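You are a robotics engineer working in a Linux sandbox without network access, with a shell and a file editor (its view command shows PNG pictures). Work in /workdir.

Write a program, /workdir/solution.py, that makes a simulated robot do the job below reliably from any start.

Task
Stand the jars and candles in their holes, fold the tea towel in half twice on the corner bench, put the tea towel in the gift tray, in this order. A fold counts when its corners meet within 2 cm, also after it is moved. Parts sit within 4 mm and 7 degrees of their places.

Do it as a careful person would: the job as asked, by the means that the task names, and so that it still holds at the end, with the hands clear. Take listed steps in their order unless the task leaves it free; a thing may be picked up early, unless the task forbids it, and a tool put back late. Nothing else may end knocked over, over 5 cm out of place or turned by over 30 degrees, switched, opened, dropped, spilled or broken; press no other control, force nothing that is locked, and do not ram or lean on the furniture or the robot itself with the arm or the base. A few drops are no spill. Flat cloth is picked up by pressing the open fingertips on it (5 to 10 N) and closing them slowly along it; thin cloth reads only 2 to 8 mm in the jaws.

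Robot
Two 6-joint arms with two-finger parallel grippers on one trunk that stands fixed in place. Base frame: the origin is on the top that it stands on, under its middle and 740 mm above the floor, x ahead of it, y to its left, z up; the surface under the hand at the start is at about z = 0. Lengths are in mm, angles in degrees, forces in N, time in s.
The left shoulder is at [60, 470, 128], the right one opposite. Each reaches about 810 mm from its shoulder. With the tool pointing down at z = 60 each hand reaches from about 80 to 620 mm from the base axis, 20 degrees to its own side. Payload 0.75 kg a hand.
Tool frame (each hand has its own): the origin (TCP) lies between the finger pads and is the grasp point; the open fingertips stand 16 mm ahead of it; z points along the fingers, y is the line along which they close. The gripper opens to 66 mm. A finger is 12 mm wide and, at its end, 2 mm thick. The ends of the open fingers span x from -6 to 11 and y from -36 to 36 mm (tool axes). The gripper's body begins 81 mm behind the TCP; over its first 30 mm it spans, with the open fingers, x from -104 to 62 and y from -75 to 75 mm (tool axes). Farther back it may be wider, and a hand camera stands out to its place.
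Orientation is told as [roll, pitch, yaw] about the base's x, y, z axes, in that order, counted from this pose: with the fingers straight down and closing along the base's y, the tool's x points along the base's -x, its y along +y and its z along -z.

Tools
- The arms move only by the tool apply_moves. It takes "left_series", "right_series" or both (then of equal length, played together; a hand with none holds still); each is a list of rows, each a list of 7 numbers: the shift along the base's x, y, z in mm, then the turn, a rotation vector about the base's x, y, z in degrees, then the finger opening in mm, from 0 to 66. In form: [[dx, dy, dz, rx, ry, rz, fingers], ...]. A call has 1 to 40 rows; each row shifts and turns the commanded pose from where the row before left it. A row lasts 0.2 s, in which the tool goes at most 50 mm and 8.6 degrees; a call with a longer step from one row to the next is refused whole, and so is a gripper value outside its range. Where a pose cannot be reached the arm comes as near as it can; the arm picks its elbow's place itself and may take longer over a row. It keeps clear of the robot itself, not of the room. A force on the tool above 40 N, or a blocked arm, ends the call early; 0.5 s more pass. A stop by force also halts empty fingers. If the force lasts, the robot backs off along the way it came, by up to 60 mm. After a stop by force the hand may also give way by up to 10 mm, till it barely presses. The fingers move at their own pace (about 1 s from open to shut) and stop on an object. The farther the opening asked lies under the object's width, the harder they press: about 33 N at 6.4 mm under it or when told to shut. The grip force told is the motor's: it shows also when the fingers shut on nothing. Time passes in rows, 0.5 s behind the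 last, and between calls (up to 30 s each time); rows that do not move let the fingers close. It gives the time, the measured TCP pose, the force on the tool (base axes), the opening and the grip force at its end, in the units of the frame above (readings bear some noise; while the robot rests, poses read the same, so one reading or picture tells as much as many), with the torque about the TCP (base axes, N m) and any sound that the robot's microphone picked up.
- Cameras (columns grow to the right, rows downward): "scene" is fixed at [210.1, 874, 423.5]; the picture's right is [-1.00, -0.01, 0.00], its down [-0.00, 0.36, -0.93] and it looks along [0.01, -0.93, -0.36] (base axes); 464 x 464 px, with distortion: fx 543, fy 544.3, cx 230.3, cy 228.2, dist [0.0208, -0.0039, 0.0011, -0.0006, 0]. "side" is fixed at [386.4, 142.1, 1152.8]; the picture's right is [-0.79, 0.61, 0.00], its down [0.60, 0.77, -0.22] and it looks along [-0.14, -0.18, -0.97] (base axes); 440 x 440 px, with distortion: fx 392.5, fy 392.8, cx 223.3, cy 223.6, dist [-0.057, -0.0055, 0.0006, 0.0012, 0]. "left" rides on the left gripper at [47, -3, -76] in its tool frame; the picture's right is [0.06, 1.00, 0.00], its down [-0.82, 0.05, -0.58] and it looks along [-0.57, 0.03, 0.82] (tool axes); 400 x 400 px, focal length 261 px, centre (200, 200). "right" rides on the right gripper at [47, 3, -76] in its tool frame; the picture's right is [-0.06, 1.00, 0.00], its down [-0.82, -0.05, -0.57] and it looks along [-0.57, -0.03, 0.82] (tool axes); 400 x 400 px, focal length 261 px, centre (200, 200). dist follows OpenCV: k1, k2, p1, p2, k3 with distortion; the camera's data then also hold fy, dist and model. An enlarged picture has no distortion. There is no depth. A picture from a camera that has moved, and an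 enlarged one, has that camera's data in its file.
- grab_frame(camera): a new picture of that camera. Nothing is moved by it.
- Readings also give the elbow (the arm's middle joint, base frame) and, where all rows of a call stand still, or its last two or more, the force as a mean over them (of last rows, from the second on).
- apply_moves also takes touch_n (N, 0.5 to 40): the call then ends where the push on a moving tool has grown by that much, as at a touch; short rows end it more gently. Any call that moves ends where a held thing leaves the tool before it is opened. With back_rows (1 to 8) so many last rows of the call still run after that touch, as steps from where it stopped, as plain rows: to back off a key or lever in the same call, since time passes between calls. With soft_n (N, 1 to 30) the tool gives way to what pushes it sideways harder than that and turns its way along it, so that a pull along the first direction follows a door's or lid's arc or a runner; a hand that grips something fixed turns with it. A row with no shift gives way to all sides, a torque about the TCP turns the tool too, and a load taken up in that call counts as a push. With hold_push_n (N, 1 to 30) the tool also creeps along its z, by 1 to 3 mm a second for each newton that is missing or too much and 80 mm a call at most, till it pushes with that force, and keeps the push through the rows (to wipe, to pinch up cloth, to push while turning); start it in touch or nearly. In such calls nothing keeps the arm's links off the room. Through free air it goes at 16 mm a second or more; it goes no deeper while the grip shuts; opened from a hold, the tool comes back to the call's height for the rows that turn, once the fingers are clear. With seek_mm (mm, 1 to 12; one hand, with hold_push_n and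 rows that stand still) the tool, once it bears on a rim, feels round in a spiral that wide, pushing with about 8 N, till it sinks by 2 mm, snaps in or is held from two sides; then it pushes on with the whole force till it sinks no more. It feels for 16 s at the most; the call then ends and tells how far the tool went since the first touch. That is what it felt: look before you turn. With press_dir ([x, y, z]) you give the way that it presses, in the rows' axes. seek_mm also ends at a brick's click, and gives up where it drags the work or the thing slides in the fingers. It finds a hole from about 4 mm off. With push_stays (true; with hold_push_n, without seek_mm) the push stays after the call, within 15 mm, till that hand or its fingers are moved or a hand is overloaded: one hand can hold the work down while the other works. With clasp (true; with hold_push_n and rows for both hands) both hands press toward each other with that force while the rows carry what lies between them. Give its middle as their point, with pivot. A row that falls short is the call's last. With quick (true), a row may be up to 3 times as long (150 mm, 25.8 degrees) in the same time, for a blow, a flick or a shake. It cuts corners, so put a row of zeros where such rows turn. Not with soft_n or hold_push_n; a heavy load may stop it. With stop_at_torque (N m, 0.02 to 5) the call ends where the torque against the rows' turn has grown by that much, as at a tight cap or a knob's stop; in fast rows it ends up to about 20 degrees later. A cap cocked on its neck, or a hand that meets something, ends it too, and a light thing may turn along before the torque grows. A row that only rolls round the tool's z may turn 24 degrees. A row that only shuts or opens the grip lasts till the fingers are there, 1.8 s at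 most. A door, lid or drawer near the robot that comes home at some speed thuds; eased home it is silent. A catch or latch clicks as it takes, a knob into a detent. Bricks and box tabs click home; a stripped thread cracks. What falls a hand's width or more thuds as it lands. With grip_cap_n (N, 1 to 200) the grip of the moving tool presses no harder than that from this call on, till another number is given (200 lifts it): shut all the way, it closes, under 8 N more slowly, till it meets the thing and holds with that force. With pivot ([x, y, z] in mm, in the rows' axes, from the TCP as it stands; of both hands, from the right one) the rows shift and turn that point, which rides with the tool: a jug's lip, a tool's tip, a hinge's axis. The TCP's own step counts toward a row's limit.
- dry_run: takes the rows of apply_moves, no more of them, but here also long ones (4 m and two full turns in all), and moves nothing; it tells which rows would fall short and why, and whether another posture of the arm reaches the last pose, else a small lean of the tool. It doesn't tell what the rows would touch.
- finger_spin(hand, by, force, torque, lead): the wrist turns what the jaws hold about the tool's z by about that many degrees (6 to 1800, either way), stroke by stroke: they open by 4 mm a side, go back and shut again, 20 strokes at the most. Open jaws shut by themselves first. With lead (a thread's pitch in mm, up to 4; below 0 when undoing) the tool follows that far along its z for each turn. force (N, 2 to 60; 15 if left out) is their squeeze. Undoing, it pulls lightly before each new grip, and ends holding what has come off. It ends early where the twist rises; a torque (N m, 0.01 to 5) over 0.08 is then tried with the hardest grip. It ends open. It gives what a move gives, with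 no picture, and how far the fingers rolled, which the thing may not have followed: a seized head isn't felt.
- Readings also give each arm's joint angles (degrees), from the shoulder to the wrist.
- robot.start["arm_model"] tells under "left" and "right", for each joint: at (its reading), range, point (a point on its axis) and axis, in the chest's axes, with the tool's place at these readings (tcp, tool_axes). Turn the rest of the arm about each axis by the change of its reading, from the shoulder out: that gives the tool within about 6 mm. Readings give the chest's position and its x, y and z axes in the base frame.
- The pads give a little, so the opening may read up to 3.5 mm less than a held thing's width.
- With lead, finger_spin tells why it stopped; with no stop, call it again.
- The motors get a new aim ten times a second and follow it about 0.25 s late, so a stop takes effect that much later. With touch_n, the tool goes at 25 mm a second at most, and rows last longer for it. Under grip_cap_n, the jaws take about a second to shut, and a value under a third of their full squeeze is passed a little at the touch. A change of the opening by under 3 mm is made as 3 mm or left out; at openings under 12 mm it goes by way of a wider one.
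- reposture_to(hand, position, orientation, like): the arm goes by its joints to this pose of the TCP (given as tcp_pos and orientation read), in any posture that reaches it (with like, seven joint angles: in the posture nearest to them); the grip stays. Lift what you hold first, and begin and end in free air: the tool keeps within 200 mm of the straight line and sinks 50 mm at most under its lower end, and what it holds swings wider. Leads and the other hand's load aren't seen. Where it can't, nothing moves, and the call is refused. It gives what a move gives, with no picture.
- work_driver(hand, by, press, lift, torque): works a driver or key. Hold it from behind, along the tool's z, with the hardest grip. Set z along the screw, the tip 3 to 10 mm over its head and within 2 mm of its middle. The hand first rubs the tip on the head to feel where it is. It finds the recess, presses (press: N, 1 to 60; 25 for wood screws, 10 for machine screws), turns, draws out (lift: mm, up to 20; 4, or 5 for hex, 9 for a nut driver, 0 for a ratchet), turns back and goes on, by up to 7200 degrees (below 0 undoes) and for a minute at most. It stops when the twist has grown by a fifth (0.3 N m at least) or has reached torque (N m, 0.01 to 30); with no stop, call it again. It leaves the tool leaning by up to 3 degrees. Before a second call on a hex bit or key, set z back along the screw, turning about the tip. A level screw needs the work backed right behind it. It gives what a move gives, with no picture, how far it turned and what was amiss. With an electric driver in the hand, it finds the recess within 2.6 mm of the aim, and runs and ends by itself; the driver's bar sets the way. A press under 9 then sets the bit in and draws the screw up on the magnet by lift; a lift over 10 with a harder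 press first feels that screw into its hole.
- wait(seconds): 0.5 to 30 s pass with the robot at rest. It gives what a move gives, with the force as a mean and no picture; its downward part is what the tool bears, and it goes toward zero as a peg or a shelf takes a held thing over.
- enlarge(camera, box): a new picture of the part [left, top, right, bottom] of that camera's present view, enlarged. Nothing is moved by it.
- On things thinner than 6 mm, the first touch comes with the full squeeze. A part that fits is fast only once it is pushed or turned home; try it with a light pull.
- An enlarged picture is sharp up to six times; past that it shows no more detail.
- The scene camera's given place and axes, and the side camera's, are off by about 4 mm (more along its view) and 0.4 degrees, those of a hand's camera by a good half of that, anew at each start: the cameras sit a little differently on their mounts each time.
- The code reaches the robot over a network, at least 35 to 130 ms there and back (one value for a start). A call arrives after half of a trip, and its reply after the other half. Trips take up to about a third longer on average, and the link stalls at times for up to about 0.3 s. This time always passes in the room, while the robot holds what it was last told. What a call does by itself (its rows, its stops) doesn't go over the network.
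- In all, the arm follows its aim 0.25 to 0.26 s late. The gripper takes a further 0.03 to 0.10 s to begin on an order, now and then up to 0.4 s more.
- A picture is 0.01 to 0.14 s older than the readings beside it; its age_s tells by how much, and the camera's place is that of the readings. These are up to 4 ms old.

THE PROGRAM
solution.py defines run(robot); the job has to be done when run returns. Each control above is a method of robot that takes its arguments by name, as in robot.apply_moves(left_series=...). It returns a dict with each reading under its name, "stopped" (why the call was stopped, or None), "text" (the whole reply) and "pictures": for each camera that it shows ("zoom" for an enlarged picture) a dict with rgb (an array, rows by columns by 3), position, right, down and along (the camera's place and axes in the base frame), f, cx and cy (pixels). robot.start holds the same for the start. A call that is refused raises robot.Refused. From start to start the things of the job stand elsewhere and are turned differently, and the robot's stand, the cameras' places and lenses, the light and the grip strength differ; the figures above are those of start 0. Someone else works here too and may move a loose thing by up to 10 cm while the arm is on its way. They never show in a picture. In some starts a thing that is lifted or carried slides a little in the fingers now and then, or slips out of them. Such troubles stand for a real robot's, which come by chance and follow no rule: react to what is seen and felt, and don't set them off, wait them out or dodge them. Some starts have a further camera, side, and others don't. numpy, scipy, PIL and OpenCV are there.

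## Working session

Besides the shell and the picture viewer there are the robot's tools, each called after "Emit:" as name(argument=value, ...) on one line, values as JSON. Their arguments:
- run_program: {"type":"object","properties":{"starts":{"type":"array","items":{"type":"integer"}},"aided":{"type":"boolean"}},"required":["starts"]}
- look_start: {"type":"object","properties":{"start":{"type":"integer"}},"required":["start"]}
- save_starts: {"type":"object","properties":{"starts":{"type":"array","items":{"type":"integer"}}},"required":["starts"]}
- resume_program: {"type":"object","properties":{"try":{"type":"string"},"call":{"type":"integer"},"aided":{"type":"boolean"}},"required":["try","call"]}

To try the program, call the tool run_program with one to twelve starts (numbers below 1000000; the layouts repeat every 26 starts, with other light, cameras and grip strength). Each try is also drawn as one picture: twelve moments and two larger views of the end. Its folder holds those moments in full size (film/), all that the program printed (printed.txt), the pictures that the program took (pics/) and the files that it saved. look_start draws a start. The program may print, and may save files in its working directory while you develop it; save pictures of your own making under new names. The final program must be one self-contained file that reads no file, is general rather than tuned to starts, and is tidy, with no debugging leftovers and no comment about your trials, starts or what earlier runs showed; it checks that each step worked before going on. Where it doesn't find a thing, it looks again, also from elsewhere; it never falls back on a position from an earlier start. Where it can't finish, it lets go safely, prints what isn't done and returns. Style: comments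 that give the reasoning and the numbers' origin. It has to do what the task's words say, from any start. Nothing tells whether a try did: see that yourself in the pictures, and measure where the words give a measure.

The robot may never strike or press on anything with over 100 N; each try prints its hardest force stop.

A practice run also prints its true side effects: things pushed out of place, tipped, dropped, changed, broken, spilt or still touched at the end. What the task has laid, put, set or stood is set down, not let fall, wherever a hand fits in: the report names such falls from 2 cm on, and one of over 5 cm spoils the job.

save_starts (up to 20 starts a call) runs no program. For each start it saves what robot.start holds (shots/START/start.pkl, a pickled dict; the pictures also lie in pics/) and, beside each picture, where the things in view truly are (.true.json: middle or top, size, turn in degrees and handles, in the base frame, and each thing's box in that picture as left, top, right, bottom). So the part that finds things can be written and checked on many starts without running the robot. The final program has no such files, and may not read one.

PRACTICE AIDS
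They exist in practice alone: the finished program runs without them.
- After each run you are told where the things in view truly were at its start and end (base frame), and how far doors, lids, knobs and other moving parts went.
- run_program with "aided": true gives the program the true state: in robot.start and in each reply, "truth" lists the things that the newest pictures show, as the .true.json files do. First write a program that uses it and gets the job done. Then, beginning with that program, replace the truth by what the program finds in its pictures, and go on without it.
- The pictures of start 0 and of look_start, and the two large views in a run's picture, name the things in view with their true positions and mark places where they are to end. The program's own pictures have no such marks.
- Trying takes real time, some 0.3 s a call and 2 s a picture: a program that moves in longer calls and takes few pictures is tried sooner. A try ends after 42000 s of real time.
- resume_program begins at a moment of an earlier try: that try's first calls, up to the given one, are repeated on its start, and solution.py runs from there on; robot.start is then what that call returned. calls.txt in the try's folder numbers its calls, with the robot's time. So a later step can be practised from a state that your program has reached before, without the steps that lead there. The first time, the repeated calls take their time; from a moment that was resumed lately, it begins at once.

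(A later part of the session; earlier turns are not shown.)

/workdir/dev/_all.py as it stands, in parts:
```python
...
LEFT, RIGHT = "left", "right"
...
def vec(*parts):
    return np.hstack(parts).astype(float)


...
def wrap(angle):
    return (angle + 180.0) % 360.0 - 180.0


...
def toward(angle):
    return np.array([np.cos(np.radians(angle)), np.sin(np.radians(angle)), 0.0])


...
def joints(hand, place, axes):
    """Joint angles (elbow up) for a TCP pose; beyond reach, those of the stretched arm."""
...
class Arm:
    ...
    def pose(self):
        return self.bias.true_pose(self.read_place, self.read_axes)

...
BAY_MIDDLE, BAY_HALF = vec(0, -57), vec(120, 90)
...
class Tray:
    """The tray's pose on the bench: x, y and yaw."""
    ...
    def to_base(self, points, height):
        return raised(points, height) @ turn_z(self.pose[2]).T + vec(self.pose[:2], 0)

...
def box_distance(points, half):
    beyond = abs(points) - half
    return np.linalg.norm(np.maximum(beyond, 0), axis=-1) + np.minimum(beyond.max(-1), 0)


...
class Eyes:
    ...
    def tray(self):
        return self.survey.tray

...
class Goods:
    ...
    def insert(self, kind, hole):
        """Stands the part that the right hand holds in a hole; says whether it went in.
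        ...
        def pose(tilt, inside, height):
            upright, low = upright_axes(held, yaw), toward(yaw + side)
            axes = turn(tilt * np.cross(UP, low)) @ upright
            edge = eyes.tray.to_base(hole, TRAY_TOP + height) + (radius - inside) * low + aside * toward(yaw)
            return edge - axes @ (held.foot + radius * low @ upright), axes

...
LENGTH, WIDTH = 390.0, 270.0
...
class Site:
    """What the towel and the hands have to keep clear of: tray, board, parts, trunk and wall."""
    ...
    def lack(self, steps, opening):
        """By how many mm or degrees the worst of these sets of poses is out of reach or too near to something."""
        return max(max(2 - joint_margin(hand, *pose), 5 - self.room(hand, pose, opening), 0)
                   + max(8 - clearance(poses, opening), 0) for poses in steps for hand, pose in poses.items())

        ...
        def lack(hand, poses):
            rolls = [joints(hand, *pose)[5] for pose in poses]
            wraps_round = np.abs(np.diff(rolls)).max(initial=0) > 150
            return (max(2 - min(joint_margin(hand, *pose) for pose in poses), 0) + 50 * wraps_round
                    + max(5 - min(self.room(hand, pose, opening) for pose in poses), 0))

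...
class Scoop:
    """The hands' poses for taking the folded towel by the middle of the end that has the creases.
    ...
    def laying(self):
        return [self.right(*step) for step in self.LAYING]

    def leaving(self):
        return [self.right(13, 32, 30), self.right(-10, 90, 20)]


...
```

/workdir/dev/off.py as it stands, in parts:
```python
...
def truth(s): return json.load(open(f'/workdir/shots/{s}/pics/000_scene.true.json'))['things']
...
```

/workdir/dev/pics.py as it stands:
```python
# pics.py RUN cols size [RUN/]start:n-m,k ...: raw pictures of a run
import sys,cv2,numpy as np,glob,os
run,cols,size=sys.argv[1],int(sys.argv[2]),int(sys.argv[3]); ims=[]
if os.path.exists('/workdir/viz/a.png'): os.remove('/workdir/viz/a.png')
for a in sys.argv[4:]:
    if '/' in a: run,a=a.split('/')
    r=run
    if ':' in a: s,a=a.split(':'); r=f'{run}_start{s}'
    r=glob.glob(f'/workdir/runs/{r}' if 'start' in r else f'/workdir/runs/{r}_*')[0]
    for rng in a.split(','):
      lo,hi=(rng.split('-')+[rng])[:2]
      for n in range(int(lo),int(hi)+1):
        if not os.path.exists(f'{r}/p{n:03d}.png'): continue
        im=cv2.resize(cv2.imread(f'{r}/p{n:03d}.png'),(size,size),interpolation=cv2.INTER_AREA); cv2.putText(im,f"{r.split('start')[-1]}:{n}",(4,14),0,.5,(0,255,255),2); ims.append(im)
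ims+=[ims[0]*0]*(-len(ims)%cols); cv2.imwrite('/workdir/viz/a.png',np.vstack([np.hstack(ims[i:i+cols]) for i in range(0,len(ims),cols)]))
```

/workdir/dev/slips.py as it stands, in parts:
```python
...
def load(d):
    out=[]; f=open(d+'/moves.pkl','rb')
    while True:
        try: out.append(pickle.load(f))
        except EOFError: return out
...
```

Emit:
resume_program(try="134_start69", call=428, aided=true)

```text
start 69: the program ran to its end; ended at 753 s after 14 calls; force stops 0; side effects: tea towel is still touched; picture: runs/145_start69/film.png
truly, at the start (base frame, mm): gift tray middle [362.0, -348.0, 12.0], turned -8.0 degrees; jam jar middle [308.0, 301.0, 33.0], turned -92.0 degrees; jam jar middle [382.0, 298.0, 33.0], turned -92.0 degrees; jam jar middle [456.0, 296.0, 33.0], turned -92.0 degrees; beeswax candle middle [305.0, 233.0, 41.0], turned -92.0 degrees; beeswax candle middle [407.0, 242.0, 41.0], turned -120.0 degrees; beeswax candle middle [475.0, 240.0, 41.0], turned -57.0 degrees; tea towel middle [435.0, -110.0, 24.0], its own corners [[457.0, -2.0, 1.0], [385.0, -119.0, 1.0], [444.0, -226.0, 25.0], [543.0, -23.0, 4.0]], 23% lying open; corner bench top [350.0, -72.0, 0.0], turned -90.0 degrees; gift tray top [355.0, -405.0, 6.0], turned -8.0 degrees; plywood goods board middle [381.0, 267.0, 5.0], turned -92.0 degrees; green t-shirt middle [428.0, 460.0, 35.0], its own corners (two of the hem, then the upper outer ends) [[331.0, 439.0, 2.0], [421.0, 425.0, 1.0], [500.0, 389.0, 1.0], [394.0, 558.0, 1.0]], the middle of its top edge [526.0, 499.0, 8.0], 22% lying open
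truly, at the end (base frame, mm): gift tray middle [366.0, -399.0, 12.0], turned -8.0 degrees; jam jar middle [456.0, -289.0, 33.0], turned 87.0 degrees; jam jar middle [309.0, -268.0, 33.0], turned -179.0 degrees; jam jar middle [383.0, -278.0, 33.0], turned 162.0 degrees; beeswax candle middle [449.0, -348.0, 41.0], turned -178.0 degrees; beeswax candle middle [300.0, -327.0, 41.0], turned 163.0 degrees; beeswax candle middle [374.0, -338.0, 41.0], turned -133.0 degrees; tea towel middle [430.0, 30.0, 17.0], its own corners [[529.0, -12.0, 2.0], [527.0, -20.0, 2.0], [522.0, -23.0, 3.0], [519.0, -19.0, 5.0]], 22% lying open; corner bench top [350.0, -72.0, 0.0], turned -90.0 degrees; gift tray top [358.0, -455.0, 6.0], turned -8.0 degrees; plywood goods board middle [381.0, 267.0, 5.0], turned -92.0 degrees; green t-shirt middle [428.0, 460.0, 35.0], its own corners (two of the hem, then the upper outer ends) [[331.0, 439.0, 2.0], [421.0, 425.0, 1.0], [500.0, 389.0, 1.0], [394.0, 558.0, 1.0]], the middle of its top edge [526.0, 499.0, 8.0], 22% lying open
```

```bash
cd /workdir; for r in 142 143 144 145; do grep -v -E "QUARTER|sight" runs/${r}_start69/notes.txt | cut -c1-130; done; python3 dev/pics.py 142 6 300 69:4-6 143/69:4-6 144/69:4-6 145/69:4-6
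```

```text
#0 t736 VARIANT [24, 11, 3, 40]
#4 t742 shift [10.5 -4.2  0. ] [ 3.  70.5  0. ]
#10 t748 L (6,56,8) 39.6 (532,-13,2) (531,-21,2) (527,-24,3) (524,-21,5) gaps [8, 4, 11, 5, 12, 7]
#12 t750 L (20,58,8) 2.2 (530,-16,2) (528,-23,2) (523,-27,3) (520,-24,5) gaps [7, 4, 13, 6, 13, 8]
#14 t752 L (27,53,44) 2.2 (529,-16,2) (528,-24,2) (522,-27,3) (520,-24,5) gaps [8, 4, 12, 6, 13, 8]
#0 t736 VARIANT [24, 11, 9, 40]
#4 t742 shift [10.6 -3.5  0. ] [ 2.5 69.5  0. ]
#10 t748 L (3,59,9) 39.6 (532,-13,2) (531,-21,2) (527,-24,3) (524,-21,5) gaps [8, 4, 11, 5, 12, 7]
#12 t750 L (21,58,8) 6.7 (533,-13,2) (531,-21,2) (527,-24,3) (524,-21,5) gaps [8, 4, 12, 5, 12, 7]
#14 t752 L (26,52,43) 2.2 (533,-15,2) (532,-22,2) (527,-26,3) (524,-23,5) gaps [7, 4, 12, 6, 12, 8]
#0 t736 VARIANT [31, 11, 9, 44]
#4 t742 shift [10.1 -3.6  0. ] [ 2.5 69.5  0. ]
#10 t748 L (8,58,9) 43.3 (532,-13,2) (531,-21,2) (527,-24,3) (524,-21,5) gaps [8, 4, 11, 5, 12, 7]
#12 t751 L (29,59,7) 4.4 (528,-15,2) (526,-23,2) (521,-26,3) (518,-22,5) gaps [8, 5, 12, 5, 13, 8]
#14 t752 L (34,54,43) 3.7 (526,-15,2) (524,-23,3) (519,-26,3) (515,-23,5) gaps [8, 5, 13, 5, 13, 9]
#0 t736 VARIANT [44, 11, 6, 56]
#4 t742 shift [10.3 -3.8  0. ] [ 2.5 70.   0. ]
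#10 t748 L (16,59,8) 55.5 (532,-13,2) (531,-21,2) (527,-24,3) (524,-21,5) gaps [8, 4, 11, 5, 12, 7]
#12 t751 L (42,59,7) 7.0 (530,-11,2) (529,-19,2) (524,-22,3) (520,-19,5) gaps [8, 5, 13, 5, 12, 9]
#14 t753 L (47,56,43) 6.7 (529,-12,2) (527,-20,2) (522,-23,3) (519,-19,5) gaps [8, 5, 12, 5, 13, 8]
```

View /workdir/viz/a.png

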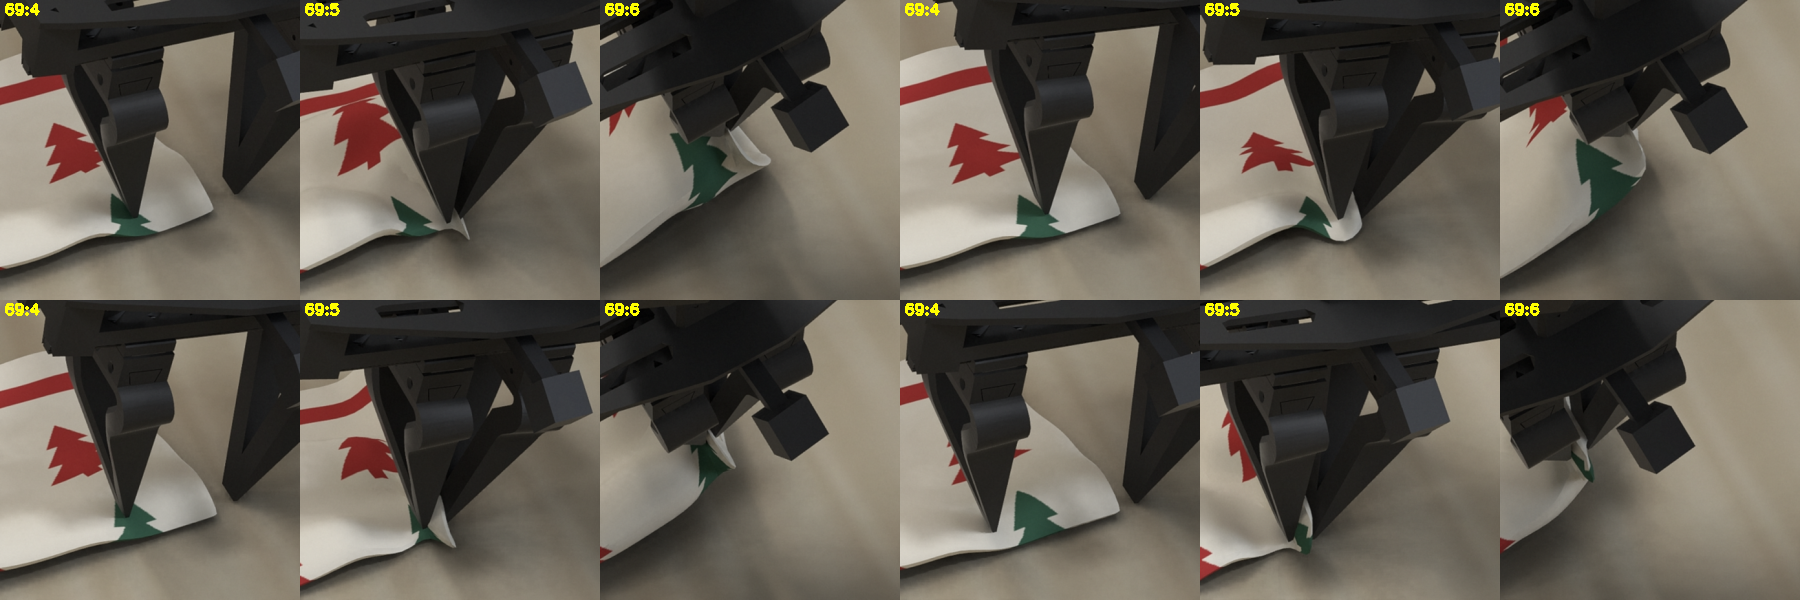

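```bash
cd /workdir
cat src/52_tray_move.py; cat dev/off.py; grep -h ROOM runs/1[1-3]*/notes.txt | awk '{$1="";$2="";print}' | sort | uniq | wc -l; ls shots | wc -l; grep -n "BAY_\|TRAY_HALF\|TRAY_TOP" src/40_tray.py | head
```

```text
# ---------------------------------------------------------------- moving the tray

# For each wall of the bay, in the tray's frame: where the open fingers bear on it, its outward
# direction, and the ways in which the tray follows from there without turning or slipping off.
PULLS = [(vec(0, 33), 90, (60, 75, 90, 105, 120)), (vec(0, -147), 270, (255, 270, 285)),
         (vec(120, -7), 0, (0, -15, -30)), (vec(-120, -7), 180, (180, 195, 210))]
# The nearest walls seen stand this far ahead and to the right.
WALL_X, WALL_Y = 640.0, -615.0
# The middle of the fingertips' ends, in tool axes.
TIP = vec(3.7, 0, FINGERTIP)


def tip_at(place, axes):
    return vec(place) - axes @ TIP, axes


def lifted(pose, by):
    return pose[0] + by * UP, pose[1]


def pull_tray(body, eyes, cost):
    """Hooks the right hand's fingers into the bay and draws the tray to where `cost` of it is least."""
    for _ in range(4):
        tray, choices = eyes.tray, []
        for (spot, wall, angles), facing, length in product(PULLS, (0, 180), range(20, 261, 10)):
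            # The fingertips pass over a folded towel in the bay, and still reach 9 mm below the rim.
            out, axes = toward(tray.pose[2] + wall), tool_axes(tray.pose[2] + wall + facing)
            hook = tray.to_base(spot, 15) - 9 * out
            for angle in angles:
                way = toward(tray.pose[2] + angle)
                # The soft arm trails by some 6 mm under the tray's drag.
                path = [tip_at(place, axes) for place in (hook - 10 * out, hook, hook + (length + 6) * way)]
                margin = min(joint_margin(RIGHT, *pose) for pose in (lifted(path[0], 80), *path))
                choices.append((cost(Tray(tray.pose + length * way)) + 0.1 * length + 10 * max(4 - margin, 0)
                                + 0.02 * facing * -out[1], path, out))
        best, path, out = min(choices, key=lambda choice: choice[0])
        if best > cost(tray) - 20:
            return
        body.travel({RIGHT: lifted(path[0], 45), LEFT: parked(LEFT)}, opening=66)
        body.settle({RIGHT: lifted(path[0], 22)}, speed=80)
        if not body.move(RIGHT, *path[0], speed=40, touch_n=10):
            body.follow({RIGHT: path[1:]}, speed=70, bearing=True)
        arm = body.arm[RIGHT]
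        body.follow({RIGHT: [(arm.place - 6 * out + rise * UP, arm.axes) for rise in (0, 100)]}, speed=100)
        locate_tray(body, eyes)


def draw_tray_aside(body, eyes, leftmost):
    """Draws the tray aside till all of it lies to the right of `leftmost`, as far as there is room."""
    def cost(tray):
        corners = tray.to_base(TRAY_HALF * [[1, 1], [1, -1], [-1, -1], [-1, 1]], 0)
        holes = tray.to_base([at for _, at in HOLES], 0)
        # The right arm's foot reaches to x = 170; a hand over a hole stands out by 125 mm.
        beyond = vec(175 - corners[:, 0].min(), corners[:, 0].max() - WALL_X + 25,
                     WALL_Y + 45 - corners[:, 1].min(), WALL_Y + 130 - holes[:, 1].min())
        return max(corners[:, 1].max() - leftmost, 0) + 3 * np.maximum(beyond, 0).sum()

    if eyes.tray.to_base(box_sides(0, TRAY_HALF, 2)[0], 0)[:, 1].max() > leftmost + 20:
        pull_tray(body, eyes, cost)
import sys,pickle,glob,json; sys.path.insert(0,'/workdir/dev')
import numpy as np
_src=''.join(open(p).read() for p in sorted(glob.glob('/workdir/src/*.py')))
exec(compile(_src,'/workdir/dev/_all.py','exec')); open('/workdir/dev/_all.py','w').write(_src)
np.set_printoptions(precision=2,suppress=True,linewidth=200)
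def ori2R(o): return Rotation.from_euler('xyz',o,degrees=True).as_matrix()@FINGERS_DOWN
def rawpic(h,p,last,rgb=None,tint=None):
    ax=Rotation.from_matrix(np.array([p['right'],p['down'],p['along']]).T).as_matrix()
    return Picture(h,p['rgb'] if rgb is None else rgb,Lens(vec(p['position']),ax,p['f'],vec(p['cx'],p['cy'])),(vec(last[h+'_tcp_pos']),ori2R(last[h+'_orientation'])),last[h+'_opening'],tint)
def shot(s): return pickle.load(open(f'/workdir/shots/{s}/start.pkl','rb'))
def truth(s): return json.load(open(f'/workdir/shots/{s}/pics/000_scene.true.json'))['things']
class FakeRobot:
    def __init__(s,start): s.start=start
def mkeyes(st):
    b=Body(FakeRobot(shot(st%26) if isinstance(st,int) else st)); return b,Eyes(b)
def kept(run,n):
    d=pickle.load(open(f'/workdir/runs/{run}/k{n:03d}.pkl','rb')); rgb=cv2.imread(f'/workdir/runs/{run}/p{n:03d}.png')[:,:,::-1]
    p=Picture(d['hand'],rgb,Lens(*d['lens']),d['tool'],d['opening'],d['tint']); p.truth=d['truth']; return p
def towel_truth(p): return np.array([t for t in p.truth if t['name']=='tea towel'][0]['own_corners'])
def plan_rgb(p,plan,z=2): return np.clip(plan.draw(p.lens,p.rgb,z),0,255).astype(np.uint8)[:,:,::-1].copy()
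def moves(run):
    f=open(f'/workdir/runs/{run}/moves.pkl','rb'); o=[]
    while True:
        try: o.append(pickle.load(f))
        except EOFError: return o
def jac(h,q):
    fr,el,wr,tcp=links(h,q); s=-SIDE[h]
    ax=[s*fr[0][:,2],fr[1][:,1],fr[2][:,1],s*fr[3][:,2],fr[4][:,1],s*fr[5][:,2]]; pv=[SHOULDER[h]]*2+[el]+[wr]*3
    return np.array([vec(np.cross(a,tcp-p)/1000,a) for a,p in zip(ax,pv)]).T
34
26
6:TRAY_HALF, TRAY_TOP, TRAY_FLOOR = vec(128, 155), 24.0, 6.0
7:BAY_MIDDLE, BAY_HALF = vec(0, -57), vec(120, 90)
45:    def distance(self, points, middle=0.0, half=TRAY_HALF):
58:    wood = plan.draw(picture.lens, picture.wood, TRAY_TOP)
59:    bench = plan.draw(picture.lens, picture.bench, TRAY_TOP)
62:    light = plan.draw(picture.lens, np.log(picture.light + 5), TRAY_TOP)
70:        rim = box_distance(own, TRAY_HALF)
71:        bay = box_distance(own - BAY_MIDDLE, BAY_HALF)
92:    inner = [box_sides(BAY_MIDDLE, BAY_HALF, 20)] + [(at + HOLE_RADIUS[kind] * ring, ring) for kind, at in HOLES]
93:    outer, outward = box_sides(0, TRAY_HALF, 24)
```

```bash
cd /workdir && cat > dev/t105.py <<'EOF'
import sys,re,os; sys.path.insert(0,'/workdir/dev')
from off import *
# tray poses after making room: measured ones where a run has them, else simulated
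seen={}
for f in sorted(glob.glob('/workdir/runs/1[1-3]*/notes.txt')):
    s=int(f.split('start')[1].split('/')[0])%26
    for l in open(f):
        m=re.search(r"ROOM \[(.*?)\] \[(.*?)\] board (-?\d+)",l)
        if m: seen[s]=(vec([float(x) for x in m.group(1).split()]),vec([float(x) for x in m.group(2).split()]),int(m.group(3)))
def sim(s):
    T=truth(s); tr=[t for t in T if t['name']=='gift tray'][0]; return tr
out={}
for s in range(26):
    if s in seen: out[s]=seen[s][1]; print(s,*seen[s])
    else:
        T=truth(s); print(s,'--',[(t['name'],t.get('middle',t.get('centre')),t.get('turn',t.get('yaw'))) for t in T if t['name'] in('gift tray','plywood goods board')][:3])
pickle.dump(out,open('/workdir/dev/trays.pkl','wb'))
EOF
python3 dev/t105.py
```

```text
0 [ 326.4 -425.2  354. ] [ 326.4 -425.2  354. ] 230
1 [ 330.7 -311.8   66.2] [ 413.7 -390.2   65.8] 156
2 [ 313.  -303.2  285.4] [ 430.8 -368.8  286.1] 250
3 [ 385.1 -252.8  183. ] [ 357.8 -359.   183.2] 238
4 [ 348.5 -273.7  330. ] [ 408.6 -373.8  330.6] 180
5 [ 327.8 -246.6   50. ] [ 404.8 -380.    49.5] 232
6 [ 382.7 -394.7  301.5] [ 400.6 -380.9  301.4] 168
7 [ 410.6 -372.2  275.3] [ 410.6 -372.2  275.3] 250
8 [ 348.1 -311.   245. ] [ 417.1 -353.9  245.3] 172
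9 [ 327.2 -301.1  157.4] [ 433.5 -342.4  156.7] 172
10 [ 356.8 -174.5  144.4] [ 410.8 -344.3  144.1] 250
11 [ 281.1 -195.7   93.3] [ 331.9 -343.5   92.7] 246
12 [ 365.1 -219.4    3.4] [ 353.1 -372.1    3.5] 250
13 [ 320.4 -243.4  205.8] [ 369.5 -346.9  205.8] 248
14 [ 403.1 -182.9  268.9] [ 400.3 -335.9  270.8] 250
15 [ 375.4 -463.   247.3] [ 375.4 -463.   247.3] 180
16 [ 316.6 -161.9  266. ] [ 448.1 -366.3  269.4] 212
17 [ 364.9 -346.8  352.1] [ 364.1 -399.5  352.4] 180
18 [ 333.  -458.2   13.6] [ 333.  -458.2   13.6] 136
19 [ 348.2 -228.5  179.5] [ 324.1 -366.7  179.7] 160
20 -- [('gift tray', [388.0, -351.0, 12.0], 86.0), ('gift tray', None, 86.0), ('plywood goods board', [372.0, 247.0, 5.0], -97.0)]
21 -- [('gift tray', [326.0, -363.0, 12.0], 108.0), ('gift tray', None, 108.0), ('plywood goods board', [383.0, 277.0, 5.0], -88.0)]
22 -- [('gift tray', [336.0, -287.0, 12.0], 164.0), ('gift tray', None, 164.0), ('plywood goods board', [340.0, 267.0, 5.0], -81.0)]
23 -- [('gift tray', [331.0, -347.0, 12.0], 115.0), ('gift tray', None, 115.0), ('plywood goods board', [380.0, 273.0, 5.0], -95.0)]
24 [ 323.4 -204.9  237.9] [ 391.  -359.1  239.9] 220
25 -- [('gift tray', [347.0, -204.0, 12.0], -15.0), ('gift tray', None, -15.0), ('plywood goods board', [394.0, 341.0, 5.0], -83.0)]
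```

```bash
cd /workdir && cat > dev/t106.py <<'EOF'
import sys,re,os; sys.path.insert(0,'/workdir/dev')
from off import *
trays=pickle.load(open('/workdir/dev/trays.pkl','rb'))
trays.update({20:vec(388,-351,86),21:vec(326,-363,108),22:vec(400,-380,164),23:vec(345,-375,115),25:vec(370,-385,-15)})
E=type('E',(),{})()
for s in range(26):
    E.tray=Tray(trays[s]); site=Site(E); row=[]
    for angle in (E.tray.pose[2],E.tray.pose[2]+180):
        sc=Scoop(E.tray.to_base(BAY_MIDDLE,0)-LENGTH/4*toward(angle),angle)
        st=sc.laying()+sc.leaving(); q=np.array([joints(RIGHT,*p[RIGHT]) for p in st])
        lacks=[site.lack([p],10) for p in st]
        hem=np.array([sc.edge+265*toward(angle)+v*toward(angle+90) for v in np.linspace(-70,70,9)])
        d=box_distance(hem[:,:2]-[60,-470],vec(102,102)).min()
        row.append('a%4.0f lack %4.1f@%d q6 %4.0f..%4.0f jump %3.0f/%3.0f hem %4.0f wall %3.0f'%(wrap(angle),max(lacks),np.argmax(lacks),q[:,5].min(),q[:,5].max(),abs(np.diff(q[:,5])).max(),abs(np.diff(q[:,3])).max(),d,min(hem[:,1].min()+619,643-hem[:,0].max())))
    print('%2d'%s,E.tray.to_base(BAY_MIDDLE,0)[:2].round(),' | '.join(row))
EOF
python3 dev/t106.py
```

```text
 0 [ 320. -482.] a  -6 lack 15.2@10 q6 -169.. -93 jump  31/ 18 hem  318 wall  50 | a 174 lack  6.6@0 q6   99.. 115 jump   7/  5 hem  -15 wall  85
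 1 [ 466. -414.] a  66 lack  2.4@10 q6 -163.. 168 jump 324/ 24 hem  337 wall  45 | a-114 lack  0.0@0 q6   11..  62 jump  12/ 11 hem  171 wall  24
 2 [ 376. -385.] a -74 lack  0.0@0 q6  -37..  61 jump  24/ 19 hem  193 wall  54 | a 106 lack  0.0@0 q6 -163.. 163 jump 326/ 28 hem  160 wall 246
 3 [ 355. -302.] a-177 lack  0.0@0 q6  109.. 148 jump  10/  4 hem   29 wall 238 | a   3 lack 10.6@8 q6 -105.. -75 jump  19/ 18 hem  364 wall 117
 4 [ 381. -423.] a -29 lack  4.7@10 q6  -75..  41 jump 103/ 94 hem  330 wall  52 | a 151 lack  0.0@0 q6  116.. 161 jump  11/  4 hem   38 wall 217
 5 [ 448. -417.] a  50 lack  5.3@8 q6 -163.. 171 jump 326/ 29 hem  363 wall  33 | a-130 lack  0.0@0 q6   34..  70 jump   9/  6 hem  124 wall  29
 6 [ 352. -411.] a -59 lack  0.0@0 q6  -55..  58 jump  37/ 25 hem  218 wall  29 | a 121 lack  0.0@0 q6 -165.. 161 jump 321/ 30 hem   77 wall 315
 7 [ 354. -377.] a -85 lack  0.0@0 q6  -26..  67 jump  24/ 18 hem  138 wall  68 | a  95 lack  0.0@0 q6 -164.. 160 jump 324/ 24 hem  185 wall 235
 8 [ 365. -330.] a-115 lack  0.0@0 q6   43..  76 jump   8/  9 hem   70 wall 107 | a  65 lack  0.3@9 q6 -166.. 166 jump 323/ 28 hem  303 wall 144
 9 [ 456. -290.] a 157 lack 54.3@8 q6  126.. 161 jump   9/  7 hem  138 wall 313 | a -23 lack 56.2@1 q6  -60..  26 jump  44/ 41 hem  420 wall   5
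10 [ 444. -298.] a 144 lack 37.0@8 q6  134.. 169 jump   9/ 14 hem  153 wall 293 | a -36 lack 16.8@0 q6  -52..  38 jump  39/ 34 hem  377 wall  22
11 [ 389. -341.] a  93 lack  0.6@6 q6 -159.. 167 jump 326/ 25 hem  242 wall 192 | a -87 lack  0.0@0 q6  -13..  64 jump  19/ 15 hem  165 wall 108
12 [ 357. -429.] a   4 lack  6.7@10 q6 -167.. -90 jump  28/ 22 hem  358 wall 115 | a-176 lack  2.8@0 q6   98.. 116 jump   6/  5 hem   23 wall 110
13 [ 345. -296.] a-154 lack  0.0@0 q6   97.. 118 jump   6/  6 hem   29 wall 187 | a  26 lack  0.0@0 q6 -166.. -85 jump  43/ 33 hem  364 wall 117
14 [ 343. -337.] a -89 lack  0.0@0 q6  -25..  70 jump  56/ 59 hem  114 wall 114 | a  91 lack  0.8@6 q6 -155.. 167 jump 322/ 25 hem  226 wall 232
15 [ 323. -441.] a-113 lack  9.7@0 q6   16..  76 jump  14/ 12 hem   32 wall  -4 | a  67 lack  0.0@0 q6 -152.. 166 jump 318/ 24 hem  194 wall 191
16 [ 391. -366.] a -91 lack  0.0@0 q6  -14..  65 jump  20/ 16 hem  157 wall  85 | a  89 lack  0.0@0 q6 -160.. 166 jump 326/ 25 hem  234 wall 180
17 [ 357. -456.] a  -8 lack  9.8@10 q6 -158.. -87 jump  32/ 26 hem  351 wall  71 | a 172 lack  0.9@0 q6  101.. 123 jump   8/  7 hem   19 wall 116
18 [ 346. -514.] a  14 lack 11.0@8 q6 -172.. 169 jump 341/ 13 hem  331 wall  77 | a-166 lack  3.1@0 q6   67..  87 jump   5/  3 hem    5 wall  -2
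19 [ 324. -310.] a 180 lack  0.0@0 q6  112.. 157 jump  11/  4 hem   -5 wall 240 | a  -0 lack  9.5@10 q6  -80..   0 jump  75/ 68 hem  330 wall 151
20 [ 445. -355.] a  86 lack  5.5@6 q6 -158.. 172 jump 329/ 26 hem  291 wall 117 | a -94 lack  0.0@0 q6   -5..  59 jump  16/ 14 hem  201 wall  92
21 [ 380. -345.] a 108 lack  0.0@0 q6 -161.. 164 jump 317/ 39 hem  189 wall 248 | a -72 lack  0.0@0 q6  -31..  60 jump  22/ 18 hem  203 wall  93
22 [ 416. -325.] a 164 lack 24.5@9 q6  116.. 156 jump  10/  5 hem   77 wall 273 | a -16 lack 27.6@0 q6  -70..  57 jump 105/101 hem  395 wall  47
23 [ 397. -351.] a 115 lack  0.0@0 q6 -166.. 163 jump 327/ 33 hem  172 wall 254 | a -65 lack  0.0@0 q6  -38..  56 jump  24/ 20 hem  242 wall  87
24 [ 342. -331.] a-120 lack  0.0@0 q6   52..  81 jump   6/  6 hem   35 wall 108 | a  60 lack  0.6@8 q6 -162.. 167 jump 320/ 29 hem  298 wall 157
25 [ 355. -440.] a -15 lack 12.7@10 q6 -127.. -81 jump  26/ 24 hem  337 wall  68 | a 165 lack  0.0@0 q6  107.. 140 jump  10/ 10 hem   13 wall 155
```

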